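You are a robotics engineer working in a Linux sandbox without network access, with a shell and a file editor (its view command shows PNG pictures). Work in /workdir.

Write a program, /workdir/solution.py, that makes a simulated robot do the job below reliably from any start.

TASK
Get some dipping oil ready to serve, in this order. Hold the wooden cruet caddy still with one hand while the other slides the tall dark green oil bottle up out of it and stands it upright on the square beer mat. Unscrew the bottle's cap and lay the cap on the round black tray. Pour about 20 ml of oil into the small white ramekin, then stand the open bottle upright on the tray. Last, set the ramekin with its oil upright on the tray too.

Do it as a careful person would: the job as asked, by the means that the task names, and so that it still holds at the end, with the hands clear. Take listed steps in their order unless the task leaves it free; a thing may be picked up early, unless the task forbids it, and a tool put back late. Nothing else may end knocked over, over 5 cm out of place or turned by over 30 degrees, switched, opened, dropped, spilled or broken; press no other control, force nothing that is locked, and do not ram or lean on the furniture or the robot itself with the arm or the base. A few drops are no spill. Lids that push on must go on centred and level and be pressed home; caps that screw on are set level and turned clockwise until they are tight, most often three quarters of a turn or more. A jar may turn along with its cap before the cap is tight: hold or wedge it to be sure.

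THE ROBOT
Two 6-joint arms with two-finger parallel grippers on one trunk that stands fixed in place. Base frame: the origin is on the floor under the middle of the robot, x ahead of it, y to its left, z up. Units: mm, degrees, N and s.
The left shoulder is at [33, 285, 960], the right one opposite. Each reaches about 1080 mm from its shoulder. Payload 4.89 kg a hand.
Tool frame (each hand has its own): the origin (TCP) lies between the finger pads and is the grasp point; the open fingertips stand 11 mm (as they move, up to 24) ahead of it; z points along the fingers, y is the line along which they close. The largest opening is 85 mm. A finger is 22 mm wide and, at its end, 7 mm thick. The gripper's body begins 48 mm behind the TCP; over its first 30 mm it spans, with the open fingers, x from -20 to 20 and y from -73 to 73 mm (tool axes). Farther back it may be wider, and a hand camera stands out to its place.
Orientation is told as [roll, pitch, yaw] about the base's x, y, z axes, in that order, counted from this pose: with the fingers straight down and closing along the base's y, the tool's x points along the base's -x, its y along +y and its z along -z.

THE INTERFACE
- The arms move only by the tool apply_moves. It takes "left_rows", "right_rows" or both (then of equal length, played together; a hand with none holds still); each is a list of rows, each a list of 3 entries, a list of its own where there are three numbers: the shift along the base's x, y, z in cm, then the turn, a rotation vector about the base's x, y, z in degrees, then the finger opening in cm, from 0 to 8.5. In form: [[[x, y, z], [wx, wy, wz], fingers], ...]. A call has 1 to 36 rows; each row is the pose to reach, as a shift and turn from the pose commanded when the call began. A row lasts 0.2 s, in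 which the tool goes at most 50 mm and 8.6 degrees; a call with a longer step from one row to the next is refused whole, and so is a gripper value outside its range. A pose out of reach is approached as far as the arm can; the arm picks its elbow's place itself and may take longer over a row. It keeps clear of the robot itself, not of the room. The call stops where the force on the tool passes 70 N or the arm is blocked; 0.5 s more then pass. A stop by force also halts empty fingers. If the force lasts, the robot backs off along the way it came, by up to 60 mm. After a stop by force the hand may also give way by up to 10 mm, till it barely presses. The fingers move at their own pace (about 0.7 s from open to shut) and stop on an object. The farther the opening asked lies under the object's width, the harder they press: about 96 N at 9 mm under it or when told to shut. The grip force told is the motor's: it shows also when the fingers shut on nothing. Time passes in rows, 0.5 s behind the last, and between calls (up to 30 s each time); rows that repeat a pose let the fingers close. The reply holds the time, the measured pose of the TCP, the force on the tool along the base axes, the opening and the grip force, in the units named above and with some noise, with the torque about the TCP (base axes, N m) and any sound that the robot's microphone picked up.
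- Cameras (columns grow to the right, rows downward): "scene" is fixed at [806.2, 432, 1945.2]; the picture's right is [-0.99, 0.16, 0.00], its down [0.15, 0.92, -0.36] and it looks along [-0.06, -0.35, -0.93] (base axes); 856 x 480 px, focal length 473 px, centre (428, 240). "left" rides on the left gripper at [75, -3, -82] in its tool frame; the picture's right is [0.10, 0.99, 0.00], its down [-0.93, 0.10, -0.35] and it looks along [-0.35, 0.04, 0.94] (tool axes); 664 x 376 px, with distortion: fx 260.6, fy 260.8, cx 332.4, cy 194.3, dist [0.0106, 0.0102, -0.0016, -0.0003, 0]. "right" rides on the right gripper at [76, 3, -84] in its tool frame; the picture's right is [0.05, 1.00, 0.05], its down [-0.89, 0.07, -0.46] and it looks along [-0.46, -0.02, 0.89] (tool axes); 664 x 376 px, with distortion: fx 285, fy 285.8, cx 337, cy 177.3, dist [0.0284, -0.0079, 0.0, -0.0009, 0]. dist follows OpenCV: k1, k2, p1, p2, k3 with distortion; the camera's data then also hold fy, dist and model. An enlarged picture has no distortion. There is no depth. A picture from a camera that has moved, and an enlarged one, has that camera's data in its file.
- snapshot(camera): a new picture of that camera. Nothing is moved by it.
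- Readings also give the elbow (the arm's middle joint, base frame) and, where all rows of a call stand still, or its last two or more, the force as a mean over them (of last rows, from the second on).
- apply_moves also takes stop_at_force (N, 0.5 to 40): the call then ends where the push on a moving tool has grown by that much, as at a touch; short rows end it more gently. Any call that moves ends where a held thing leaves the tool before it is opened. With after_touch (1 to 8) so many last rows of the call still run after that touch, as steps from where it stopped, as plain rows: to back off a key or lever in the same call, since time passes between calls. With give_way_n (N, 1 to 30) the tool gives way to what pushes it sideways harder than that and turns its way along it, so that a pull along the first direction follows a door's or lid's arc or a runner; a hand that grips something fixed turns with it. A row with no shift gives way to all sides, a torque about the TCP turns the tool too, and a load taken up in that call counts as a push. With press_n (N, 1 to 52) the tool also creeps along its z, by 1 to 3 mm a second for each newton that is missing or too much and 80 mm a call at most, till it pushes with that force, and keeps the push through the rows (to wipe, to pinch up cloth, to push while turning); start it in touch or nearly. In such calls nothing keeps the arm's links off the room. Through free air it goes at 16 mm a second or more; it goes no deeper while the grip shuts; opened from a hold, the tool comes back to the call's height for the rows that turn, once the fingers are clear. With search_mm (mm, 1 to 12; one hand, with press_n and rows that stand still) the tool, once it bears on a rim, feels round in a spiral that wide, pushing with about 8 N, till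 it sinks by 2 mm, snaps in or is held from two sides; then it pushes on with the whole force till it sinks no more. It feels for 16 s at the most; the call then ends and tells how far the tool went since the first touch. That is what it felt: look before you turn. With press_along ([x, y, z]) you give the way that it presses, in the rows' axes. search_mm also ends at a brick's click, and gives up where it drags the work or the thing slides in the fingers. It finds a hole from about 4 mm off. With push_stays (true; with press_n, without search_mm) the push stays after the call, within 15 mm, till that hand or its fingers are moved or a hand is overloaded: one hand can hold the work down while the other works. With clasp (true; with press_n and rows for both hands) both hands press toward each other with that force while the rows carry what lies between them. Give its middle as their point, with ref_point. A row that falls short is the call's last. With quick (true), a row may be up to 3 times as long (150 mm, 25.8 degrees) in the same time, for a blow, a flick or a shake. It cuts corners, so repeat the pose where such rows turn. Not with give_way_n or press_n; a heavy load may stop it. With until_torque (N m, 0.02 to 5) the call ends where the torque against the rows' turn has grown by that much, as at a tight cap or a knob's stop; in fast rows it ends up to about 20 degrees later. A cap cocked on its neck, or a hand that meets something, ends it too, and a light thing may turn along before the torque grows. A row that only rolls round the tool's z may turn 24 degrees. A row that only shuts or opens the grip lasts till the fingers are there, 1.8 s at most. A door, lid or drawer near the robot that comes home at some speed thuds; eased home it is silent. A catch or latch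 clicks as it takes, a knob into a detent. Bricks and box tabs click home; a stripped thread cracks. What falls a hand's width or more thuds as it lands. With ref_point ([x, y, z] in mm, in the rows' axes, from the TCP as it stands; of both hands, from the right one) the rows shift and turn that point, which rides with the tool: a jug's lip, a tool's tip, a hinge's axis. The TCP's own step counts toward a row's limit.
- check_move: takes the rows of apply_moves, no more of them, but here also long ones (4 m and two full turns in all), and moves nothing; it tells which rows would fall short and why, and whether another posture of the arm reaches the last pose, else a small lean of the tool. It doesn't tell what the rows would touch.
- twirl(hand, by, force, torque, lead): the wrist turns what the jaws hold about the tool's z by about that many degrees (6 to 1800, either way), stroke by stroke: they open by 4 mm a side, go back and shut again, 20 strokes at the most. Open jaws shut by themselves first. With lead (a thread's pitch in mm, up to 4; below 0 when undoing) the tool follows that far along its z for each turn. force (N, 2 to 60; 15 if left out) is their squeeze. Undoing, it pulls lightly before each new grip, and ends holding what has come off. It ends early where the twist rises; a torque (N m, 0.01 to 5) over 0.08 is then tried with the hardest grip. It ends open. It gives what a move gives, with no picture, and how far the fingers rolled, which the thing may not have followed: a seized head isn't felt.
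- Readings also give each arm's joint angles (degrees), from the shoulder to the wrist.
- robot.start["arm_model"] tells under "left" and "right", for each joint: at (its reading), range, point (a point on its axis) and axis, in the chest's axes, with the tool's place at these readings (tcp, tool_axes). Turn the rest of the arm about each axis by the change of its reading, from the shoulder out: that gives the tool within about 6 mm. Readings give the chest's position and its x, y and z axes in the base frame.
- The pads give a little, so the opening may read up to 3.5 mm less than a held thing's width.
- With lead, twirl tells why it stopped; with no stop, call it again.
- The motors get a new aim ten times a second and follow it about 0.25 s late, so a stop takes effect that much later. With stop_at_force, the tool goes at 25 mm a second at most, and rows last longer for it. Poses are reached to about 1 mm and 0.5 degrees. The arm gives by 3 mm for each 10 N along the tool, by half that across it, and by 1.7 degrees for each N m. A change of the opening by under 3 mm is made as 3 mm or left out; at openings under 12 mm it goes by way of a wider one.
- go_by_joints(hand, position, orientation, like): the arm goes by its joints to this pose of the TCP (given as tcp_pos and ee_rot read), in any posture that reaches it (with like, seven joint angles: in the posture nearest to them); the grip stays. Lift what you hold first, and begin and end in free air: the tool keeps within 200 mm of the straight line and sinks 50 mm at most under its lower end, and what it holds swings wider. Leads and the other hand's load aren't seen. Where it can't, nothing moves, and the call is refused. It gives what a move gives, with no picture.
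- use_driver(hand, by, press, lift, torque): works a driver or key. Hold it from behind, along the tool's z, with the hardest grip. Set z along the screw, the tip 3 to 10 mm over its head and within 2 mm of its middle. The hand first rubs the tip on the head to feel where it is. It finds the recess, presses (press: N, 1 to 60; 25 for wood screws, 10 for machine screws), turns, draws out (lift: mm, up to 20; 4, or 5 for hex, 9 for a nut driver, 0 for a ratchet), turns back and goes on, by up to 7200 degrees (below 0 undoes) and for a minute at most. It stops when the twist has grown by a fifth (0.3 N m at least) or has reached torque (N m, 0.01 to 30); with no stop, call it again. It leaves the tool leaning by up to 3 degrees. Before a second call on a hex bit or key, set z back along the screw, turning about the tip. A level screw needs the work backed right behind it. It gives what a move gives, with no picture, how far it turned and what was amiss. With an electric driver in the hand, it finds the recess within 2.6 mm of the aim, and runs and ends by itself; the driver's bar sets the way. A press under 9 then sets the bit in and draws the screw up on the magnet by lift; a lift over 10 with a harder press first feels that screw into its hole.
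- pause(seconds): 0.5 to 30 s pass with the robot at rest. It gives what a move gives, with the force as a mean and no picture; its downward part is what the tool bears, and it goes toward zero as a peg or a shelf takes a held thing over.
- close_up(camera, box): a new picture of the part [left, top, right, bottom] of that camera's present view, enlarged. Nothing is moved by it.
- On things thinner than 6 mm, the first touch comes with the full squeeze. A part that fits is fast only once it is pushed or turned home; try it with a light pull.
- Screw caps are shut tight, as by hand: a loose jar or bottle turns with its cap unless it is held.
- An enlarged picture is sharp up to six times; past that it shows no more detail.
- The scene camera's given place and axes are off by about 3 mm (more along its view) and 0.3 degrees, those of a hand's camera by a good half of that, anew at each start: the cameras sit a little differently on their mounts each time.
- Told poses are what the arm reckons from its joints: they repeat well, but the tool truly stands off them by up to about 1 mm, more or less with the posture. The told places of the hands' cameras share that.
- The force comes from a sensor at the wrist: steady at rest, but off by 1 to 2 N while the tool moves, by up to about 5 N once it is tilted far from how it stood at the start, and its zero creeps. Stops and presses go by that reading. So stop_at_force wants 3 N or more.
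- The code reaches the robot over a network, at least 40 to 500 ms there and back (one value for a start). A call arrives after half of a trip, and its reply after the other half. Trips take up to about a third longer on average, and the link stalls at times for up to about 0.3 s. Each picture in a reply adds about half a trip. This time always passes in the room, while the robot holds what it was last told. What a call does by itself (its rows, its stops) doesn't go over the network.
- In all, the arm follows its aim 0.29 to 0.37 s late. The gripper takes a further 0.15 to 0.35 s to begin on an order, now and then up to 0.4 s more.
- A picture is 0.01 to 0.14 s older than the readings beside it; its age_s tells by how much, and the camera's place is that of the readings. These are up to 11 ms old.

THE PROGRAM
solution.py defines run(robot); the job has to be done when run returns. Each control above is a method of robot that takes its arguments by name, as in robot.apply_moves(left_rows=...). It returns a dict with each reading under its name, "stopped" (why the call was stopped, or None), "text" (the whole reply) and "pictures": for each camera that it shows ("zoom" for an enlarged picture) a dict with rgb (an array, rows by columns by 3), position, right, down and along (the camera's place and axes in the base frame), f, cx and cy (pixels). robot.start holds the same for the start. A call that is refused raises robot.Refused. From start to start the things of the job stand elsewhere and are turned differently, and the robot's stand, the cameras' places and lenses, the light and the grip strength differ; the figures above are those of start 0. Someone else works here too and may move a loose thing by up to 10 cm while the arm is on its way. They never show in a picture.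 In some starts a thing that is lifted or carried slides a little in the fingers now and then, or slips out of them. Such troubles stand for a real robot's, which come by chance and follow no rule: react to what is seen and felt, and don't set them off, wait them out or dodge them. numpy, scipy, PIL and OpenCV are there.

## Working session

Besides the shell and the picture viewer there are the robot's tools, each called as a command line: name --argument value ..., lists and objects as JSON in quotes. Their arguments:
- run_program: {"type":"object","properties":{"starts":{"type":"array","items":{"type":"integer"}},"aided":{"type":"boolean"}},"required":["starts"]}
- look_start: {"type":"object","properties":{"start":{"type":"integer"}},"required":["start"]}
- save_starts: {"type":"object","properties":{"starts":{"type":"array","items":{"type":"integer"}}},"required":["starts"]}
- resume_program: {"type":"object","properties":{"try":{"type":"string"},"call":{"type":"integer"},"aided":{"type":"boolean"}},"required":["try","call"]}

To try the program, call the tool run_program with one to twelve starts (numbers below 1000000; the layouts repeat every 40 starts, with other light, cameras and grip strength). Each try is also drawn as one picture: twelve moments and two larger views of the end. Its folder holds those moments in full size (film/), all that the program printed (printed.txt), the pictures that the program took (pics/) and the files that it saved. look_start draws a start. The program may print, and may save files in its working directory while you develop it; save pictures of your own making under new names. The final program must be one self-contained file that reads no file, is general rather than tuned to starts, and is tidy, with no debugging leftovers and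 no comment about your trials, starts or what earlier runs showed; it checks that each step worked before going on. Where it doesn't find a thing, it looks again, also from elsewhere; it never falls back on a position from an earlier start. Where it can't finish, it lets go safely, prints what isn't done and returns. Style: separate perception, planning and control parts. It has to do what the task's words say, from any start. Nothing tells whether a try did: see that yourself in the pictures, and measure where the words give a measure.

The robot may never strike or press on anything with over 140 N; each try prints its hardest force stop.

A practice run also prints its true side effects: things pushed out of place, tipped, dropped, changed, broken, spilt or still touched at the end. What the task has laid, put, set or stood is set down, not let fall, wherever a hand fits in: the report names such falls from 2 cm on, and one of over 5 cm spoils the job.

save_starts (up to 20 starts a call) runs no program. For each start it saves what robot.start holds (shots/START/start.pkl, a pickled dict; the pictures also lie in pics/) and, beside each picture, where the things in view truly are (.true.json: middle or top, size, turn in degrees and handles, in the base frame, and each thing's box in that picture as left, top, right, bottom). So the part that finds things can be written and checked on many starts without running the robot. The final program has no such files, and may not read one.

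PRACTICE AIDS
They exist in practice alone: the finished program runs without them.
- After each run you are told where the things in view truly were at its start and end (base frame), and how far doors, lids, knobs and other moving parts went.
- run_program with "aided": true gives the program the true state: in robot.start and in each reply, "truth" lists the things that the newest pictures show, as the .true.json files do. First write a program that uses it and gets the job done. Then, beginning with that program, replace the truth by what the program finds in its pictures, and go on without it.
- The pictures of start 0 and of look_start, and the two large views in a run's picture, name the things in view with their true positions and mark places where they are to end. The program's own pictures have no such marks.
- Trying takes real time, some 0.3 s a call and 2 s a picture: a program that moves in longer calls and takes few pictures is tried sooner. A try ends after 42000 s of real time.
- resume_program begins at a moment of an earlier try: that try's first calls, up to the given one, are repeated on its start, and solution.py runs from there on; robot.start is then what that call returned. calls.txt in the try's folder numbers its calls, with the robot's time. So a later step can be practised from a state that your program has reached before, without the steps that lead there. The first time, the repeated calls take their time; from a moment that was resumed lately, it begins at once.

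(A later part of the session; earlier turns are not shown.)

```bash
cd /workdir && cat parts/10_see.py parts/12_clutter.py
```

```text
# =============================================================================
# Perception
# =============================================================================

class View:
    """A picture with the camera that took it."""

    def __init__(self, camera, picture):
        self.camera = camera
        self.rgb = np.asarray(picture["rgb"])
        self.size = np.array(self.rgb.shape[1::-1])
        axes = np.column_stack([picture["right"], picture["down"], picture["along"]])
        self.pose = frame(picture["position"], Rotation.from_matrix(axes).as_matrix())
        self.focal = np.array([picture["f"], picture.get("fy", picture["f"])], float)
        self.centre = np.array([picture["cx"], picture["cy"]], float) - 0.5
        self.distortion = picture.get("dist")

    @property
    def eye(self):
        return origin(self.pose)

    def project(self, points):
        """Pixel coordinates and depths of points."""
        local = (np.asarray(points, float) - self.eye) @ self.pose[:3, :3]
        xy = local[..., :2] / np.maximum(local[..., 2:], 1.0)
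        if self.distortion is not None:
            k1, k2, p1, p2, k3 = self.distortion
            x, y = np.moveaxis(np.clip(xy, -1.5, 1.5), -1, 0)
            r2 = x * x + y * y
            xy = xy * (1 + r2 * (k1 + r2 * (k2 + r2 * k3)))[..., None] + np.stack(
                [2 * p1 * x * y + p2 * (r2 + 2 * x * x), p1 * (r2 + 2 * y * y) + 2 * p2 * x * y], -1)
        return xy * self.focal + self.centre, local[..., 2]

    def pixels_per_mm(self, point):
        return self.focal[0] / max(self.project(point)[1], 40.0)

    def log_colour(self, shrink=1.0, blur=1.0):
        """The picture in logarithms, where shade and colour cast only add a constant."""
        rgb = self.rgb.astype(np.float32)
        if shrink < 1.0:
            rgb = cv2.resize(rgb, None, fx=shrink, fy=shrink, interpolation=cv2.INTER_AREA)
        return np.log(cv2.GaussianBlur(rgb, (0, 0), blur) + 12.0)

    def open_pixels(self, balls, point):
        """1 where none of the balls (x, y, z, radius) stands in front of a point's distance."""
        mask = np.ones(self.rgb.shape[:2], np.uint8)
        balls = balls[norm(balls[:, :3] - self.eye) < norm(point - self.eye) + 20.0]
        balls = balls[self.project(balls[:, :3])[1] > balls[:, 3] + 5.0]
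        sight = unit(balls[:, :3] - self.eye)
        across = unit(np.cross(sight, self.pose[:3, 1]))
        circle = heading(np.arange(0, 360, 30))[:, :2] @ np.stack([across, np.cross(sight, across)], 1)
        for corners in self.project(balls[:, None, :3] + balls[:, None, 3:] * circle)[0]:
            cv2.fillConvexPoly(mask, np.clip(corners, -2e4, 2e4).round().astype(np.int32), 0)
        return mask


def sample(image, uv, outside=None):
    """Bilinear samples of an image; beyond its border they repeat it, or take the value given."""
    flat = uv.reshape(-1, 2).astype(np.float32)
    padded = np.resize(flat, (len(flat) // 1024 + 1, 1024, 2))
    border = cv2.BORDER_REPLICATE if outside is None else cv2.BORDER_CONSTANT
    values = cv2.remap(image.astype(np.float32, copy=False), padded, None, cv2.INTER_LINEAR,
                       borderMode=border, borderValue=(outside or 0,) * 4)
    return values.reshape((-1,) + image.shape[2:])[:len(flat)].reshape(uv.shape[:-1] + image.shape[2:])


# How the inner side of an edge differs from the outer one, as weights of log red, green and blue.
WHITER, LIGHTER, DARKER, GREYER, WARMER, UNLIKE = range(6)
CONTRASTS = np.array([(0, .4, .6), (.6, .4, 0), (-.6, -.2, -.2), (-1.3, .1, .7),
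                      (1.3, .5, -1.5), (.4, .3, .3)], np.float32)


class Outline:
    """The edges by which a thing is recognised.

    Each is a point and a direction on a rod; the edge is that rod's right-hand
    silhouette.  It shows when the line of sight has a positive share along its facing.
    """

    def __init__(self, *pieces):
        columns = [np.concatenate(column) for column in zip(*pieces)]
        self.points, self.tangents, self.radii, self.kinds, self.facings = columns
        self.middle = (self.points.min(0) + self.points.max(0)) / 2

    @staticmethod
    def piece(curve, kind, radius=0.0, facing=(0, 0, 0)):
        points, tangents = curve
        return (points, tangents, np.broadcast_to(radius, len(points)),
                np.full(len(points), kind), np.broadcast_to(facing, points.shape))

    @staticmethod
    def rod(curve, kind, radius):
        return [Outline.piece((curve[0], sign * curve[1]), kind, radius) for sign in (1, -1)]

    def seen(self, view, pose):
        """Edge points, their pixels, outward pixel normals, and which of them show."""
        centres = transform(pose, self.points)
        sight = unit(centres - view.eye)
        tangents = unit(rotate(pose, self.tangents))
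        outward = np.cross(sight, tangents)
        points = centres + self.radii[:, None] * unit(outward)
        uv, depth = view.project(points)
        along = unit(view.project(points + tangents)[0] - uv)
        shows = ((np.sum(rotate(pose, self.facings) * sight, -1) >= 0)
                 & (norm(outward) > 0.22) & (depth > 30.0))
        return points, uv, np.stack([-along[..., 1], along[..., 0]], -1), shows


def ramekin_outline():
    rim = ring(RAMEKIN_RADIUS - RAMEKIN_BEAD, RAMEKIN_HEIGHT - RAMEKIN_BEAD, 56)
    foot = ring(40.2, 3.0, 40)
    radial = lambda curve: unit(curve[0] * (1, 1, 0))
    return Outline(Outline.piece(rim, WHITER, RAMEKIN_BEAD, radial(rim) - 0.06 * EZ),
                   Outline.piece((rim[0][::2], -rim[1][::2]), UNLIKE, RAMEKIN_BEAD, -radial(rim)[::2]),
                   Outline.piece(foot, WHITER, 3.0, -radial(foot) + 0.1 * EZ))


def mat_outline():
    corners = np.array(rectangle(MAT_HALF, MAT_HALF, MAT_THICKNESS))
    return Outline(*[Outline.piece(resample([0.88 * a + 0.12 * b, 0.12 * a + 0.88 * b], 6.0), WHITER)
                     for a, b in zip(corners[:-1], corners[1:])])


def tray_outline():
    return Outline(Outline.piece(ring(TRAY_RADIUS - 2.0, TRAY_RIM - 2.0, 72), GREYER, 2.0))


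def caddy_outline():
    pieces = Outline.rod(resample(handle_curve(), 22.0), WARMER, ROD_RADIUS)
    inner = resample(rectangle(*(CADDY_HALF - CADDY_BOARD), CADDY_WALL - 1.0)[::-1], 19.0)
    outer = resample(rectangle(*CADDY_HALF, CADDY_WALL - 1.0), 20.5)
    return Outline(*pieces, Outline.piece(inner, LIGHTER),
                   Outline.piece(outer, UNLIKE, facing=np.cross(outer[1], EZ)))


def bottle_outline(capped, lowest=0.0):
    """The bottle from a height up: a caddy hides what is below its wall."""
    axis = resample([(lowest + 10.0) * EZ, 284.0 * EZ], 9.0)
    pieces = Outline.rod(axis, DARKER, np.interp(axis[0][:, 2], *BOTTLE_PROFILE.T))
    top = ring(CAP_RADIUS - 0.3, CAP_TOP, 24) if capped else ring(11.0, BOTTLE_HEIGHT, 16)
    if capped:
        pieces += Outline.rod(resample([297.0 * EZ, 314.0 * EZ], 5.0), UNLIKE, CAP_RADIUS)
        pieces.append(Outline.piece(top, UNLIKE))
    else:
        pieces.append(Outline.piece(top, DARKER, facing=top[0] * (1, 1, 0)))
    if not lowest:
        foot = ring(26.5, 1.0, 20)
        pieces.append(Outline.piece(foot, DARKER, facing=-foot[0] * (1, 1, 0)))
    return Outline(*pieces)


def cap_outline():
    return Outline(Outline.piece(ring(CAP_RADIUS - 0.2, CAP_HEIGHT, 28), UNLIKE),
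                   *Outline.rod(resample([3.0 * EZ, 20.0 * EZ], 4.0), UNLIKE, CAP_RADIUS))


OUTLINES = {"ramekin": ramekin_outline(), "mat": mat_outline(), "tray": tray_outline(),
            "caddy": caddy_outline(), "cap": cap_outline()}
SEARCH_STEP, SEARCH_TILE, DIRECTIONS = 4.0, 60.0, 24


def edge_agreement(colour, kind, normals, at=None, faint=0.02):
    """How well the gradient of one contrast fits outward normals: 0 .. 1, at pixels or everywhere."""
    channel = colour @ CONTRASTS[kind]
    slope = np.dstack([cv2.Sobel(channel, cv2.CV_32F, *order, scale=-1 / 8) for order in ((1, 0), (0, 1))])
    if at is not None:
        slope = sample(slope, at)
    slope /= np.sqrt(np.sum(slope * slope, -1, keepdims=True) + np.float32(faint ** 2))
    cosine = slope @ normals.T.astype(np.float32) if at is None else np.sum(slope * normals, -1)
    square = np.square(cosine if kind == UNLIKE else np.maximum(cosine, 0))
    return square * square


def search(view, outline, open_pixels, poses, reach, keep=3):
    """The best matches among the poses, each shifted level by up to reach (x, y)."""
    middle = transform(poses[0], outline.middle[None])[0]
    shrink = min(1.0, 0.5 / view.pixels_per_mm(middle))
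    colour = view.log_colour(shrink, 1.0)
    height, width = colour.shape[:2]
    mask = cv2.resize(open_pixels, (width, height), interpolation=cv2.INTER_NEAREST)[..., None]
    kinds, kind_index = np.unique(outline.kinds, return_inverse=True)
    normals = heading(np.arange(DIRECTIONS) * 360.0 / DIRECTIONS)[:, :2]
    votes = np.zeros((len(kinds) + 1, DIRECTIONS, height + 2, width + 2), np.int8)
    for layer, kind in zip(votes, kinds):
        layer[:, 1:-1, 1:-1] = np.moveaxis((edge_agreement(colour, kind, normals) - 0.2) * 100 * mask, -1, 0)

    reach = np.broadcast_to(reach, 2)
    tiles = grid(spread(reach[0], SEARCH_TILE), spread(reach[1], SEARCH_TILE), [0])
    steps = grid(*[spread(min(r, SEARCH_TILE / 2), SEARCH_STEP) for r in reach]).astype(np.float32)
    matches = []
    for tile in tiles:
        anchors = frame(tile) @ poses
        points, uv, normal, shows = outline.seen(view, anchors)
        if np.mean(np.all((uv > 0) & (uv < view.size), -1)) < 0.15:
            continue
        drift = np.stack([view.project(points + axis)[0] - uv for axis in (EX, EY)], -1) * shrink
        pixel = ((uv + 0.5) * shrink + 1.0).astype(np.float32)[..., None] + drift.astype(np.float32) @ steps.T
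        direction = np.round(azimuth(normal) * DIRECTIONS / 360.0).astype(int) % DIRECTIONS
        layer = np.where(shows, kind_index, len(kinds)) * DIRECTIONS + direction
        index = (layer[..., None].astype(np.int32) * (height + 2)
                 + np.clip(pixel[..., 1, :], 0, height + 1).astype(np.int32)) * (width + 2)
        index += np.clip(pixel[..., 0, :], 0, width + 1).astype(np.int32)
        total = votes.take(index).sum(1, dtype=np.int32)
        which, step = np.unravel_index(total.argmax(), total.shape)
        matches.append((total[which, step], frame((*steps[step], 0)) @ anchors[which]))
    best = []
    for _, pose in sorted(matches, key=lambda match: -match[0]):
        if len(best) < keep and all(norm(origin(pose) - origin(other)) > 15.0 for other in best):
            best.append(pose)
    return best


def nudge(pose, freedom, amounts):
    """A pose changed in its own frame: shifted (x, y, z), turned (X, Y, Z) or widened (s)."""
    for letter, amount in zip(freedom, amounts):
        if letter == "s":
            pose = pose @ np.diag([1 + amount / 100, 1 + amount / 100, 1, 1])
        else:
            axis = np.eye(3)["xyz".index(letter.lower())]
            pose = pose @ (slide(axis, amount) if letter.islower() else turn(axis, amount))
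    return pose


def nearest_edges(colour, outline, uv, normals, reach):
    """For each edge of an outline: how many pixels outward the picture's edge lies, and its strength."""
    offsets = np.linspace(-reach, reach, 33)
    profile = np.exp(sample(colour, uv[:, None] + offsets[:, None] * normals[:, None]))
    profile /= profile.mean(1, keepdims=True)
    slope = -np.gradient(np.einsum("msc,mc->ms", profile, CONTRASTS[outline.kinds]), offsets, axis=1)
    slope = np.where(outline.kinds[:, None] == UNLIKE, np.abs(slope), slope)
    peaks = (slope[:, 1:-1] >= slope[:, :-2]) & (slope[:, 1:-1] > slope[:, 2:])
    merit = peaks * np.maximum(slope[:, 1:-1], 0) * (1 - 0.7 * (offsets[1:-1] / reach) ** 2)
    rows, peak = np.arange(len(uv)), merit.argmax(1) + 1
    before, top, after = (slope[rows, peak + k] for k in (-1, 0, 1))
    fraction = np.clip(0.5 * (after - before) / np.maximum(2 * top - before - after, 1e-6), -1, 1)
    return offsets[peak] + fraction * (offsets[1] - offsets[0]), merit.max(1)


@dataclass
class Sighting:
    pose: np.ndarray
    match: float      # share of the edges in sight that were found
    in_sight: float   # share of the outline that nothing hides
    view: View

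    @property
    def merit(self):
        return (self.match - 0.3) * self.in_sight ** 0.5

    @property
    def convincing(self):
        return self.in_sight > 0.35 and self.merit > 0.25


def refine(views, masks, outline, pose, freedom):
    """Pull an outline onto the edges of one or more views."""
    middle = transform(pose, outline.middle[None])[0]
    scales = [view.pixels_per_mm(middle) for view in views]
    colours = [view.log_colour(blur=max(0.7, 0.4 * scale)) for view, scale in zip(views, scales)]
    for reach in (7.0, 5.0, 4.0, 3.0, 2.0, 2.0):
        slopes, gaps, weights = [], [], []
        for view, mask, scale, colour in zip(views, masks, scales, colours):
            _, uv, normals, shows = outline.seen(view, pose)
            gap, strength = nearest_edges(colour, outline, uv, normals, max(reach * scale, 2.0))
            moved = [outline.seen(view, nudge(pose, letter, [0.1]))[1] - uv for letter in freedom]
            slopes.append(np.einsum("kmc,mc->mk", moved, normals) / (0.1 * scale))
            gaps.append(gap / scale)
            weights.append(shows * (sample(mask, uv, 0) > 0.99) * np.minimum(strength / 0.03, 1.0))
        slope, gap, weight = np.vstack(slopes), np.concatenate(gaps), np.concatenate(weights)
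        change = np.zeros(len(freedom))
        for _ in range(6):
            trust = weight / (1 + ((gap - slope @ change) / (0.35 * reach)) ** 2) ** 2
            change = np.linalg.solve(slope.T * trust @ slope + 0.01 * np.eye(len(freedom)), slope.T * trust @ gap)
        pose = nudge(pose, freedom, change)

    found = in_sight = total = 0
    for view, mask, scale, colour in zip(views, masks, scales, colours):
        _, uv, normals, shows = outline.seen(view, pose)
        gap, strength = nearest_edges(colour, outline, uv, normals, max(3.0 * scale, 2.5))
        agreement = np.zeros(len(uv))
        for kind in np.unique(outline.kinds):
            own = outline.kinds == kind
            agreement[own] = edge_agreement(colour, kind, normals[own], (uv + gap[:, None] * normals)[own], 0.012)
        visible = shows & (sample(mask, uv, 0) > 0.99)
        found += np.sum(visible & (strength > 0) & (np.abs(gap) < 0.5 + 1.2 * scale) & (agreement > 0.5))
        in_sight, total = in_sight + visible.sum(), total + shows.sum()
    return Sighting(pose, found / max(in_sight, 1), in_sight / max(total, 1), views[0])


def sight(view, outline, poses, reach, freedom, balls):
    """The best fit of an outline near any of the poses, or None; balls may hide parts of it."""
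    mask = view.open_pixels(balls, transform(poses[0], outline.middle[None])[0])
    fits = [refine([view], [mask], outline, pose, freedom) for pose in search(view, outline, mask, poses, reach)]
    return max(fits, key=lambda fit: fit.merit, default=None)


def variants(name, position):
    """The ways a thing can stand at a position, and what a fit may change about them."""
    if name == "tray":
        return np.array([nudge(frame(position), "s", [size]) for size in spread(14.0, 2.0)]), "xys"
    if name == "caddy":
        return upright(position, np.arange(0.0, 180.0, 5.0)), "xyZ"
    if name == "mat":
        return upright(position, np.arange(0.0, 90.0, 7.5)), "xyZ"
    return frame(position)[None], "xy"


CLUTTER_CELL, CLUTTER_TOP = 8.0, 320.0
TABLE_X, TABLE_Y = np.arange(440.0, 1350.0, CLUTTER_CELL), np.arange(-800.0, 1000.0, CLUTTER_CELL)


def outside_hull(corners, points):
    """How far points lie outside the level convex hull of the corners."""
    sides = ConvexHull(corners[:, :2]).equations
    return (points[..., :2] @ sides[:, :2].T + sides[:, 2]).max(-1)


def sharp_patches(marked, brightness):
    """The marked patches with a sharp border: things have one, a sheen has none."""
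    count, labels = cv2.connectedComponents(marked)
    kernel = np.ones((3, 3), np.uint8)
    border = marked > cv2.erode(marked, kernel)
    sharp = cv2.morphologyEx(brightness, cv2.MORPH_GRADIENT, kernel)[border] > 0.4
    keep = np.bincount(labels[border], sharp, count) > 12 + 0.35 * np.bincount(labels[border], None, count)
    return keep[labels].astype(np.uint8)


def clutter_heights(views, table_z, known, balls):
    """Heights of the other things on the table, such as a standing menu, cell by cell.

    A cell is built up as far as its column looks pale from above, unless a hand's
    camera sees bare table at its foot.  Outside the scene camera's view the hands'
    cameras decide.  Known holds points of the things of the job; the balls cover
    these things and the arms.
    """
    levels = np.arange(5.0, CLUTTER_TOP, 10.0)
    points = grid(TABLE_X, TABLE_Y, table_z + levels).reshape(len(TABLE_X), len(TABLE_Y), -1, 3)
    feet = points[:, :, 0]
    slack = cv2.getStructuringElement(cv2.MORPH_ELLIPSE, (7, 7))
    from_above = np.zeros(points.shape[:3])
    pale_votes, bare_foot = np.zeros(feet.shape[:2]), np.zeros(feet.shape[:2], bool)
    for view in views:
        colour, uv = view.log_colour(blur=0.5), view.project(points)[0]
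        mask = view.open_pixels(balls, view.eye - 1e4 * EZ)
        between = uv[outside_hull(known, feet) < 0, 0]
        table = sample(colour, between)[sample(mask, between, 0) > 0.99]
        if len(table) < 50:
            continue
        red, green, blue = np.moveaxis(colour - np.median(table, 0), -1, 0)
        pale = sharp_patches(((green > 0.3) & (blue > 0.45)) * mask, green.copy())
        unlike = (np.hypot(red - green, blue - green) > 0.18) | (np.abs(green) > 0.45)
        pale, unlike = (sample((2.0 * cv2.dilate(marked * mask, slack) - 1.0) * mask, uv, 0)
                        for marked in (pale, unlike))
        if view.camera == "scene":
            from_above = pale
        else:
            pale_votes += pale[..., 3:15].mean(-1) > 0.4
            bare_foot |= unlike[..., :6].mean(-1) < -0.5
    rise = np.cumsum(from_above + 0.01, -1)
    heights = np.where(rise.max(-1) >= 4.0, levels[rise.argmax(-1)] + 10.0, 0.0)
    heights[(np.abs(from_above).sum(-1) < 4.0) & (rise[..., -1] > 0) & (pale_votes >= 2)] = CLUTTER_TOP
    heights[bare_foot | (cKDTree(known[:, :2]).query(feet[..., :2])[0] < 18.0)] = 0.0
    return heights
```

```bash
cd /workdir && cat parts/14_eyes.py dev/hook.py dev/build.sh dev/mock.py dev/mockall.sh dev/common.py dev/mont.py
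```

```text
DEPTH_ERRORS = {"mat": 0.006, "ramekin": 0.006, "caddy": 0.015, "bottle": 0.03, "cap": 0.015, "tray": 0.03}
IN_VIEW = 0.35


def fuse(name, outline, sightings, height=None):
    """The pose that best agrees with the lines of sight, the apparent sizes and an expected height."""
    weight, total = np.zeros((3, 3)), np.zeros(3)
    for sighting in sightings:
        middle = transform(sighting.pose, outline.middle[None])[0]
        ray = middle - sighting.view.eye
        along = np.outer(unit(ray), unit(ray))
        share = ((np.eye(3) - along) / (1.7 + 0.004 * norm(ray)) ** 2
                 + along / (1.7 + DEPTH_ERRORS[name] * norm(ray) / sighting.in_sight ** 2) ** 2)
        weight, total = weight + share, total + share @ origin(sighting.pose)
    if height is not None:
        weight[2, 2] += 1 / 2.5 ** 2
        total[2] += height / 2.5 ** 2
    return frame(np.linalg.solve(weight, total), sightings[0].pose[:3, :3])


def agreeing(outline, sightings):
    """The strongest group of sightings whose lines of sight meet, the best one first."""
    def meet(a, b):
        first, second = transform(np.array([a.pose, b.pose]), outline.middle[None])[:, 0]
        rays = np.column_stack([first - a.view.eye, b.view.eye - second])
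        stretch = np.clip(np.linalg.lstsq(rays, second - first, rcond=None)[0], -0.06, 0.06)
        return norm(first + rays @ stretch - second) < 22.0

    groups = [[other for other in ranked(sightings) if meet(one, other)] for one in sightings]
    return max(groups, key=lambda group: sum(sighting.merit for sighting in group), default=[])


def table_points(footprints):
    """Points that lie on the table, given that its near edge is about square to the robot."""
    nearest, ends = footprints[footprints[:, 0].argmin()], footprints[footprints[:, 1].argsort()[[0, -1]]]
    ends[:, 0] = np.minimum(ends[:, 0], nearest[0] + 0.14 * np.abs(ends[:, 1] - nearest[1]))
    return np.vstack([footprints, ends])


class Eyes:
    """Takes the pictures and keeps the world's poses up to date."""

    def __init__(self, robot, world):
        self.robot, self.world = robot, world
        self.lenses = {camera: View(camera, picture) for camera, picture in robot.start["pictures"].items()}
        self.scene_error = np.zeros(3)

    def corrected(self, view):
        if view.camera == "scene":
            view.pose = frame(-self.scene_error) @ view.pose
        return view

    def lens(self, camera):
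        """A camera as it stands now, without a new picture."""
        view = copy(self.lenses[camera])
        if camera in HANDS:
            view.pose = self.world.tools[camera] @ self.world.arms[camera].mount
        return self.corrected(view)

    def snapshot(self, camera):
        return self.corrected(View(camera, self.robot.snapshot(camera=camera)["pictures"][camera]))

    def close_up(self, camera, points, margin):
        lens = self.lens(camera)
        uv = lens.project(points)[0]
        margin = margin * lens.pixels_per_mm(points.mean(0))
        low = np.clip(uv.min(0) - margin, 0, lens.size - 24)
        high = np.clip(uv.max(0) + margin, low + 23, lens.size - 1)
        if np.any(high - low > 0.85 * lens.size):
            return self.snapshot(camera)
        reply = self.robot.close_up(camera=camera, box=[int(edge) for edge in (*low, *high)])
        return self.corrected(View(camera, reply["pictures"]["zoom"]))

    def screens(self, *without):
        """Balls of all that may hide a thing."""
        arms = [self.world.arm_balls(hand) + (0, 0, 0, 2.0) for hand in HANDS]
        return np.vstack(arms + [self.world.thing_balls(without) + (0, 0, 0, 1.0)])

    def outline(self, name):
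        if name == "bottle":
            return bottle_outline(self.world.capped, 110.0 if self.world.bottle_in_caddy() else 0.0)
        return OUTLINES[name]

    def cameras_on(self, name):
        """The cameras that should have a thing in view, the best one first."""
        outline, pose, worth = self.outline(name), self.world.poses[name], {}
        screens, middle = self.screens(*self.world.parts(name)), transform(pose, outline.middle[None])[0]
        for camera in HANDS if name == "bottle" else (*HANDS, "scene"):
            lens = self.lens(camera)
            _, uv, _, shows = outline.seen(lens, pose)
            share = np.sum(shows & (sample(lens.open_pixels(screens, middle), uv, 0) > 0.99)) / max(shows.sum(), 1)
            grazing = name in ("mat", "tray", "ramekin") and unit(lens.eye - middle)[2] < 0.22
            if share > IN_VIEW and lens.project(middle)[1] > 60.0 and not grazing:
                worth[camera] = share ** 2 / (600.0 + norm(lens.eye - middle))
        return sorted(worth, key=worth.get, reverse=True)

    def sighting(self, name, camera, reach):
        """A thing as a camera sees it, where it was or else up to reach from there; None if it does not."""
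        outline, pose, screens = self.outline(name), self.world.poses[name], self.screens(*self.world.parts(name))
        view = self.close_up(camera, transform(pose, outline.points), reach + 15.0)
        poses, freedom = variants(name, origin(pose))
        freedom += "" if name == "tray" else "z"
        found = sight(view, outline, pose[None], 16.0, freedom, screens)
        if found is None or found.merit < 0.5:
            elsewhere = sight(view, outline, poses, reach, freedom, screens)
            if found is None or elsewhere and elsewhere.merit > found.merit + 0.1:
                found = elsewhere
        return found if found and found.convincing else None

    def locate(self, name, reach=115.0, wanted=2):
        """Looks for a thing near where it was; returns the sightings that placed it."""
        outline, sightings, group = self.outline(name), [], []
        for camera in self.cameras_on(name):
            if len(group) < wanted:
                sightings += filter(None, [self.sighting(name, camera, reach)])
                group = agreeing(outline, sightings)
        if group:
            before = self.world.poses[name]
            pose = fuse(name, outline, group, None if self.world.table is None else origin(before)[2])
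            if name == "caddy" and pose[:3, 0] @ before[:3, 0] < 0:
                pose = pose @ turn(EZ, 180.0)
            self.world.set_pose(name, pose)
        return group

    def scan(self, view, name):
        """Places anywhere on the table where a picture may show a thing, the likeliest first."""
        middle = np.array([TABLE_X.mean(), TABLE_Y.mean(), self.world.table_z])
        poses, freedom = variants(name, middle)
        mask = view.open_pixels(self.screens(*self.world.poses), middle)
        fits = [refine([view], [mask], OUTLINES[name], pose, freedom)
                for pose in search(view, OUTLINES[name], mask, poses, (np.ptp(TABLE_X) / 2, np.ptp(TABLE_Y) / 2), 6)]
        others = [self.world.footprint(other) for other in self.world.poses if other != name]
        return [fit.pose for fit in ranked(fits) if all(outside_hull(other, origin(fit.pose)) > 0 for other in others)]

    def discover(self, name, views):
        """Searches whole pictures for a thing and confirms it in close-ups; returns those sightings."""
        for view in views:
            for pose in self.scan(view, name):
                self.world.poses[name] = pose
                group = self.locate(name, 30.0, 3)
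                if sum(sighting.merit for sighting in group) > 0.55:
                    return group
        self.world.poses.pop(name, None)
        return []

    def discover_bottle(self):
        """Finds the bottle in the caddy, and turns the caddy's frame so that the bottle stands at -x."""
        world = self.world
        world.poses["bottle"] = frame(world.position("caddy") + CADDY_FLOOR * EZ)
        if not (self.locate("bottle", 60.0) and world.bottle_in_caddy()):
            del world.poses["bottle"]
            return False
        if (world.position("bottle") - world.position("caddy")) @ world.poses["caddy"][:3, 0] > 0:
            world.poses["caddy"] = world.poses["caddy"] @ turn(EZ, 180.0)
        return True

    def chart(self, groups, views):
        """From the first sightings: the table, the scene camera's error and the other things."""
        world = self.world
        world.table_z = np.mean([world.position(name)[2] for name in ("mat", "ramekin", "caddy")])
        errors = []
        for name, group in groups.items():
            world.poses[name] = fuse(name, OUTLINES[name], group, world.table_z)
            world.poses[name][2, 3] = world.table_z
            errors += [origin(one.pose) - world.position(name) for one in group
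                       if one.view.camera == "scene" and len(group) > 1 and name != "tray"]
        self.scene_error = np.median(errors, 0) if errors else np.zeros(3)
        world.table = table_points(np.vstack([world.footprint(name) for name in groups]))
        world.middle = np.mean([world.position(name) for name in groups], 0)

        cells = grid(TABLE_X, TABLE_Y, [world.table_z])
        covered = cells[np.any([outside_hull(world.footprint(name), cells) < 0 for name in groups], 0)]
        balls = np.vstack([self.screens() + (0, 0, 0, 6.0), balls_at(covered, 12.0),
                           placed(world.poses["caddy"], balls_at(grid([-38, 38], [-12, 12], [310]), 30.0)),
                           placed(world.poses["caddy"], balls_at(grid([-40], [-42, 42], [76]), 28.0))])
        heights = clutter_heights([self.corrected(view) for view in views], world.table_z, covered, balls).ravel()
        world.clutter = balls_at(np.vstack([cells[heights > drop] + (heights[heights > drop, None] - drop) * EZ
                                            for drop in np.arange(0.0, CLUTTER_TOP, 20.0)]), GRAIN)


class OilGauge:
    """Reads the oil in the ramekin from how high it stands on the wall that faces a hand's camera."""

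    FLOOR, FLOOR_RADIUS, FLARE = 8.0, 36.8, 0.09
    FILM = 2.0      # depth of a puddle that does not yet cover the floor
    HEIGHTS = np.arange(3.0, 36.0, 0.2)

    def __init__(self, eyes, camera):
        self.eyes, self.camera, self.pose = eyes, camera, eyes.world.poses["ramekin"]
        self.dry = None
        self.aim()

    def picture(self):
        return self.eyes.close_up(self.camera, self.framed, 12.0)

    def aim(self):
        self.framed = transform(self.pose, OUTLINES["ramekin"].points)
        view = self.picture()
        found = sight(view, OUTLINES["ramekin"], self.pose[None], 16.0, "xyz", self.eyes.screens("ramekin"))
        if not (found and found.convincing):
            raise Failure("the ramekin is not in view")
        self.pose = found.pose

    def colours(self, view, points):
        """Log colours at points of the ramekin; NaN where something hides them."""
        eye = transform(inverse(self.pose), view.eye[None])[0]
        at_rim = points + (eye - points) * ((RAMEKIN_HEIGHT - points[..., 2:]) / (eye[2] - points[..., 2:]))
        uv = view.project(points + origin(self.pose))[0]
        mask = view.open_pixels(self.eyes.screens("ramekin") + (0, 0, 0, 4.0), origin(self.pose))
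        shows = (norm(at_rim[..., :2]) < 38.5) & (sample(mask, uv, 0) > 0.99)
        return np.where(shows[..., None], sample(view.log_colour(blur=0.8), uv), np.nan)

    def volume(self, level):
        depth = level - self.FLOOR
        return np.pi * (self.FLOOR_RADIUS + self.FLARE * depth / 2) ** 2 * depth / 1000.0

    def read(self):
        """Millilitres in the ramekin; the first reading is taken to be of the dry one."""
        view = self.picture()
        floor = grid(spread(36.0, 1.5), spread(36.0, 1.5), [self.FLOOR])
        _, green, blue = self.colours(view, floor[norm(floor[:, :2]) < self.FLOOR_RADIUS - 3.0]).T
        if self.dry is None:
            self.dry = green - blue
        yellowing = green - blue - self.dry
        wet = np.sum(yellowing > 0.13) / max(np.isfinite(yellowing).sum(), 1)
        puddle = wet * self.volume(self.FLOOR + self.FILM)
        if wet < 0.6:
            return puddle

        radii = self.FLOOR_RADIUS + self.FLARE * (self.HEIGHTS - self.FLOOR)
        around = heading(azimuth(origin(self.pose) - view.eye) + np.arange(-45.0, 45.0, 0.5))
        wall = self.colours(view, radii[:, None, None] * around + self.HEIGHTS[:, None, None] * EZ)[..., 2]
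        profile = np.exp(wall[:, np.isfinite(wall[15:80]).all(0)]).mean(1)
        return max(puddle, self.volume(step_position(self.HEIGHTS, profile)))


def step_position(places, profile):
    """Where a profile rises most steeply."""
    slope = np.convolve(np.nan_to_num(np.gradient(profile)), np.hanning(11), "same")
    top = np.maximum(slope - 0.6 * slope.max(), 0) * (np.abs(places - places[slope.argmax()]) < 1.5)
    return places @ top / max(top.sum(), 1e-9)




# ---------------- DEV HOOK (not part of the final program)
import pickle, traceback
np.set_printoptions(linewidth=250, precision=1, suppress=True)
_N = {'caddy': 'cruet caddy', 'mat': 'beer mat', 'tray': 'round tray', 'ramekin': 'ramekin', 'bottle': 'tall oil bottle', 'cap': 'lid'}
_T, _S = {}, {'n': 0}
def _mid(W, n): return transform(W.poses[n], np.array([[0, 0, {'bottle': 156.5, 'cap': 11, 'ramekin': 23, 'caddy': 192, 'tray': 11.5, 'mat': .8}[n]]]))[0]
def _err(W, n): return (_mid(W, n) - _T[_N[n]]['centre']) if _N[n] in _T and n in W.poses else ''
class _Spy:
    def __init__(s, r): s.r, s.start, s.Refused = r, r.start, r.Refused
    def __getattr__(s, k):
        def f(**a):
            r = getattr(s.r, k)(**a); _S['n'] += 1; W = _S['job'].world
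            for o in r.get('truth') or []:
                p = _T.get(o['name']); _T[o['name']] = o
                n = next((n for n in _N if _N[n] == o['name']), None)
                if p and 'centre' in p and not any(W.holder(q) for q in W.parts(n)) and (norm(np.subtract(p['centre'], o['centre'])) > 6 or abs(p.get('tilt', 0) - o.get('tilt', 0)) > 3):
                    print('   ** MOVED', o['name'], p['centre'], '->', o['centre'], 'tilt', o.get('tilt'), 'call', _S['n'], k)
            return r
        return f
def _wrap(cls, name):
    def deco(g):
        f = getattr(cls, name); setattr(cls, name, lambda *a, **k: g(f, *a, **k))
    return deco
@_wrap(Job, '__init__')
def _(f, self, robot): _S['job'] = self; f(self, robot)
@_wrap(Hands, 'call')
def _(f, self, control, **a):
    h = a.get('hand') or ('left' if 'left_rows' in a else 'right')
    try: return f(self, control, **a)
    finally:
        r = self.reply; W = self.world; n = W.held.get(h, [None])[0]
        extra = {k: v for k, v in r.items() if not k.startswith(('left_', 'right_', 'chest', 'time', 'text', 'truth', 'pict', 'stopped', 'left joints', 'right joints'))}
        print(_S['n'], r['time_s'], h[0], traceback.extract_stack()[-4].name, len(a.get(h + '_rows', [])), np.array(r[h + '_tcp_pos']), 'F', np.array(r[h + '_force']), 'M', r[h + '_moment'], 'w', r[h + '_grip_width'], r['stopped'] or '', extra or '',
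              f'{n} err {_err(W, n)} tilt {angle_between(W.poses[n][:3, 2], EZ):.1f}/{_T.get(_N[n], {}).get("tilt")}' if n else '')
@_wrap(Eyes, 'sighting')
def _(f, self, name, camera, *a, **k):
    r = f(self, name, camera, *a, **k); _S.setdefault('s', []).append(f'{camera[0]}#{_S["n"]}:' + (f'{r.match:.2f}/{r.in_sight:.2f}' if r else 'NONE')); return r
@_wrap(Eyes, 'locate')
def _(f, self, name, *a, **k):
    r = f(self, name, *a, **k); print('  see', name, *_S.pop('s', []), len(r), self.world.position(name), 'err', _err(self.world, name)); return r
@_wrap(OilGauge, 'read')
def _(f, self):
    r = f(self); print(f'  oil #{_S["n"]} {r:.1f}'); return r
@_wrap(Job, 'survey')
def _(f, self):
    f(self); W = self.world; print('table', W.table_z, 'scene err', self.eyes.scene_error, 'clutter', len(W.clutter)); np.save('clutter.npy', W.clutter)
    if _SURVEY_ONLY: raise StopIteration
_run = run
_SURVEY_ONLY = False
def run(robot):
    try: _run(_Spy(robot))
    except StopIteration: pass
    print('\n' * 60, 'END', _S['n'], _S['job'].hands.reply['time_s'], f"oil {_S['job'].oil:.1f}")
cd /workdir; cat parts/*.py > dev/sol.py
if [ "$1" = final ]; then cp dev/sol.py solution.py; else cat dev/sol.py dev/hook.py $@ > solution.py; fi
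"""Kinematic mock of the whole job on saved layouts: python dev/mock.py [-p seed] starts"""
import sys,time,traceback;sys.path.insert(0,'/workdir/dev')
from common import *
import sol as S
from scipy.spatial.transform import Rotation as Rot
S.time.sleep=lambda t:None
class Robot:
    class Refused(Exception):pass
    def __init__(s,d):
        s.start=d;s.P={h:S.tool_pose(d,h) for h in S.HANDS};s.w={h:85. for h in S.HANDS};s.t=0;s.block={h:0 for h in S.HANDS};s.minclear=99;s.maxz=0
    def reply(s):
        r={'stopped':None,'time_s':s.t,'text':''}
        for h in S.HANDS:
            r[h+'_tcp_pos']=S.origin(s.P[h]);r[h+'_ee_rot']=Rot.from_matrix((s.P[h]@S.FINGERS_DOWN)[:3,:3]).as_euler('xyz',degrees=True);r[h+'_grip_width']=s.w[h];r[h+'_force']=[0,0,0];r[h+'_moment']=[0,0,0]
        return r
    def apply_moves(s,left_rows=None,right_rows=None,**k):
        h='left' if left_rows else 'right';rows=left_rows or right_rows;P0=s.P[h];assert len(rows)<=36
        for d,w,g in rows:
            P=S.frame(S.origin(P0)+10*np.array(d),Rot.from_rotvec(w,degrees=True).as_matrix()@P0[:3,:3]);tb=S.turn_between(s.P[h],P)
            assert S.norm(S.origin(P)-S.origin(s.P[h]))<50 and (S.norm(tb)<8.6 or abs(tb@P[:3,2])>.999*S.norm(tb) and S.norm(tb)<24),(d,w,tb)
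            s.P[h]=P;s.w[h]=max(g*10,s.block[h])
        s.t+=.2*len(rows)+.8
        return s.reply()
    def pause(s,seconds): s.t+=seconds;return s.reply()
    def twirl(s,hand,**k):
        s.P[hand]=s.P[hand]@S.turn(S.EZ,-150);s.w[hand]=s.block[hand]=27.3;s.t+=20;return dict(s.reply(),stopped='it has come off its thread and is still held')
def clutter(s,W):
    import os
    f=f'/workdir/dev/cache/clutter{s}.npy'
    if os.path.exists(f): return np.load(f)
    return S.NO_BALLS
def go(s,seed=None,verbose=False):
    d,T=load(s);R=Robot(d);log=LOG[0]=[];rng=np.random.default_rng(None if seed is None else seed*100+s)
    def survey(job):
        W=job.world;W.poses={n:tpose(S,T[NAMES[n]]) for n in NAMES};W.table_z=W.poses['caddy'][2,3]
        for n in('bottle','ramekin','tray'): W.poses[n]=S.frame(W.position(n))
        W.poses['tray']=S.nudge(W.poses['tray'],'s',[T['round tray']['size'][0]/3.5-100])
        four=('mat','tray','ramekin','caddy');W.table=S.table_points(np.vstack([W.footprint(n) for n in four]));W.middle=np.mean([W.position(n) for n in four],0)
        W.clutter=clutter(s,W)
        if seed is not None:
            for _ in range(200):
                n=four[rng.integers(4)];sh=S.heading(rng.uniform(0,360))*rng.uniform(40,100);fp=W.footprint(n)+sh;fp=S.resample(np.vstack([fp,fp[:1]]),10)[0]
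                if all(S.outside_hull(W.footprint(o),fp).min()>10 for o in four if o!=n) and S.cKDTree(W.clutter[:,:2]).query(fp[:,:2])[0].min()>10 and fp[:,0].min()>W.table[:,0].min()-10 and (W.position(n)+sh)[0]<max(1030,W.position(n)[0]):
                    W.set_pose(n,S.frame(sh)@W.poses[n]);log.append(f'[{n} {sh[0]:.0f},{sh[1]:.0f}]');break
        for h in S.HANDS: job.stand_back(h)
    S.Job.survey=survey;S.Eyes.locate=lambda *a,**k:[1]
    for nm in ('locate_cap','locate_load'): setattr(S.Eyes,nm,lambda *a,**k:True)
    class G:
        def __init__(s,e,c,*a): s.v=0;s.e=e;W=e.world;r=S.origin(W.tools[c]@W.arms[c].mount)-W.position('ramekin');log.append(f'watch({S.norm(r):.0f},{90-S.angle_between(r,S.EZ):.0f},{S.wrap(S.azimuth(r)-S.azimuth(W.position("bottle")-W.position("ramekin"))):.0f})')
        def read(s):
            if S.angle_between(s.e.world.poses['bottle'][:3,2],S.EZ)>90: s.v+=3
            return s.v
    S.OilGauge=G
    def close_on(self,hand,grip): R.block[hand]=grip.width;orig['close_on'](self,hand,grip);log.append(f'{hand[0].upper()}+{grip.thing[:3]}({self.world.arms[hand].leeway(self.world.arms[hand].posture(R.P[hand])[0]):.0f})')
    def lower(self,hand,drop): self.trace(hand,[S.slide(S.EZ,-drop)@R.P[hand]]);log.append(f'{hand[0].upper()}-({self.world.arms[hand].leeway(self.world.arms[hand].posture(R.P[hand])[0]):.0f})')
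    def release(self,hand): R.block[hand]=0;orig['release'](self,hand)
    def best(o,w):
        b=orig['best'](o,w)
        if w.startswith('draw'): log.append(f'm{b.merit:.0f} lean{S.angle_between((b.path[-1]@S.inverse(b.grip.pose))[:3,2],S.EZ):.0f}')
        if w.startswith('slide'): c=b.path[[0,-1]]@S.inverse(b.grip.pose);log.append(f'SLIDE({S.norm(S.origin(c[1]-c[0])):.0f},{S.turn_between(*c)[2]:.0f})')
        return b
    S.Hands.close_on=close_on;S.Hands.lower=lower;S.Hands.release=release;S.best=best
    S.print=lambda *a:log.append('\n     !!'+' '.join(a)) if not a[0].startswith('Done') else None
    t=time.time()
    try: S.run(R)
    except Exception: log.append(traceback.format_exc())
    print(f'{s:2d} cpu{time.time()-t:.0f} sim{R.t:.0f}',' '.join(log),flush=True)
np.set_printoptions(linewidth=250,precision=0,suppress=True)
_route=S.Router.find
def route(r):
    t=time.time();self=r.space
    try:
        w=_route(r);z=S.origin(w)[:,2]
        if self.hand in self.world.held and z.max()-max(z[0],z[-1])>60: LOG[0].append(f'HIGH{z.max()-max(z[0],z[-1]):.0f}/{len(w)}')
        return w
    finally:
        if time.time()-t>3:
            e=r.ends;print('   slow route %.1f'%(time.time()-t),self.hand,self.world.held.get(self.hand,[0])[0],S.origin(e).ravel(),S.azimuth(e[:,:3,2]),self.arm.posture(e)[0].ravel(),r.end_room,S.origin(self.world.tools[S.OTHER[self.hand]]),self.world.position('bottle'))
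S.Router.find=route;LOG=[0]
orig={'close_on':S.Hands.close_on,'release':S.Hands.release,'best':S.best}
if __name__=='__main__':
    a=sys.argv[1:];seed=None
    if a[0]=='-p': seed=int(a[1]);a=a[2:]
    S.ATTEMPTS=1
    for s in map(int,a): go(s,seed)
cd /workdir; export OMP_NUM_THREADS=1 OPENBLAS_NUM_THREADS=1
python dev/mock.py $@ $(seq 0 19) > /tmp/m1.txt & python dev/mock.py $@ $(seq 20 39) > /tmp/m2.txt; wait; cat /tmp/m1.txt /tmp/m2.txt | grep -v 'Not done'
import json,pickle,numpy as np,cv2
def load(s):
    d=pickle.load(open(f'/workdir/shots/{s}/start.pkl','rb'))
    T={}
    for c in ('left','right','scene'):
        for o in json.load(open(f'/workdir/shots/{s}/pics/000_{c}.true.json'))['things']: T[o['name']]=o
    return d,T
def proj(p,X):
    X=np.asarray(X,float)-p['position']
    z=X@p['along']; return np.stack([p['cx']+p['f']*(X@p['right'])/z,p['cy']+p.get('fy',p['f'])*(X@p['down'])/z],-1)
def ortho(p,z,x0=450,x1=1400,y0=-650,y1=950,res=4):
    xs=np.arange(x1,x0,-res);ys=np.arange(y1,y0,-res)
    X,Y=np.meshgrid(xs,ys,indexing='ij')
    uv=proj(p,np.stack([X,Y,np.full(X.shape,z)],-1)).astype(np.float32)
    return cv2.remap(p['rgb'],uv[...,0],uv[...,1],cv2.INTER_LINEAR)
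def projd(p,X):
    X=np.asarray(X,float)-np.asarray(p['position'])
    z=X@np.asarray(p['along']);x=X@np.asarray(p['right'])/z;y=X@np.asarray(p['down'])/z
    if 'dist' in p:
        k1,k2,p1,p2,k3=p['dist'];r2=x*x+y*y;g=1+k1*r2+k2*r2**2+k3*r2**3
        x,y=x*g+2*p1*x*y+p2*(r2+2*x*x),y*g+p1*(r2+2*y*y)+2*p2*x*y
    return np.stack([p['cx']+p['f']*x,p['cy']+p.get('fy',p['f'])*y],-1)
def pic(path):
    p={k:(np.array(v) if isinstance(v,list) else v) for k,v in json.load(open(path+'.json')).items()}
    p['rgb']=cv2.imread(path+'.png')[...,::-1].copy();return p
def plane(p,o,ex,ey,xr,yr,res=0.5,grid=20,gain=1.0):
    xs=np.arange(xr[0],xr[1],res);ys=np.arange(yr[1],yr[0],-res)
    X,Y=np.meshgrid(xs,ys)
    uv=projd(p,np.asarray(o)+X[...,None]*np.asarray(ex)+Y[...,None]*np.asarray(ey)).astype(np.float32)
    im=cv2.remap(p['rgb'],uv[...,0],uv[...,1],cv2.INTER_CUBIC)
    im=(255*(im/255.)**(1/gain)).astype(np.uint8)
    if grid:
        o2=im.copy()
        for x in range(int(np.ceil(xr[0]/grid))*grid,int(xr[1]),grid):
            u=int((x-xr[0])/res);cv2.line(o2,(u,0),(u,9999),(0,255,255),1);cv2.putText(im,str(x),(u,10),0,0.35,(0,255,255),1)
        for y in range(int(np.ceil(yr[0]/grid))*grid,int(yr[1]),grid):
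            v=int((yr[1]-y)/res);cv2.line(o2,(0,v),(9999,v),(0,255,255),1);cv2.putText(im,str(y),(0,v),0,0.35,(0,255,255),1)
        im=cv2.addWeighted(im,0.8,o2,0.2,0)
    return im
def save(n,ims):
    h=max(i.shape[0] for i in ims)
    cv2.imwrite(n,np.hstack([np.pad(i,((0,h-i.shape[0]),(0,0),(0,0))) for i in ims])[...,::-1])
NAMES={'caddy':'cruet caddy','mat':'beer mat','tray':'round tray','ramekin':'ramekin','bottle':'tall oil bottle'}
def tpose(S,o): return S.upright([*o['centre'][:2],o['foot_top_z'][0]],o['yaw'])
def draw(view,outline,pose,im=None,k=1):
    im=cv2.resize(view.rgb,None,fx=k,fy=k,interpolation=cv2.INTER_CUBIC) if im is None else im
    _,uv,n,sh=outline.seen(view,pose)
    for a,b in zip((uv[sh]+.5)*k-.5,n[sh]): cv2.line(im,tuple(a.round().astype(int)),tuple((a+3*b).round().astype(int)),(0,255,0),1)
    return im
import sys,cv2,numpy as np
out,cols,scale=sys.argv[1],int(sys.argv[2]),float(sys.argv[3])
ims=[]
for f in sys.argv[4:]:
    im=cv2.imread(f); im=cv2.resize(im,None,fx=scale,fy=scale,interpolation=cv2.INTER_AREA if scale<1 else cv2.INTER_CUBIC)
    cv2.putText(im,f.split('/')[-1][:-4],(3,14),0,0.45,(0,255,255),1); ims.append(im)
h=max(i.shape[0] for i in ims);w=max(i.shape[1] for i in ims)
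rows=(len(ims)+cols-1)//cols
M=np.zeros((rows*h,cols*w,3),np.uint8)
for k,i in enumerate(ims): M[(k//cols)*h:(k//cols)*h+i.shape[0],(k%cols)*w:(k%cols)*w+i.shape[1]]=i
cv2.imwrite(out,M)
```

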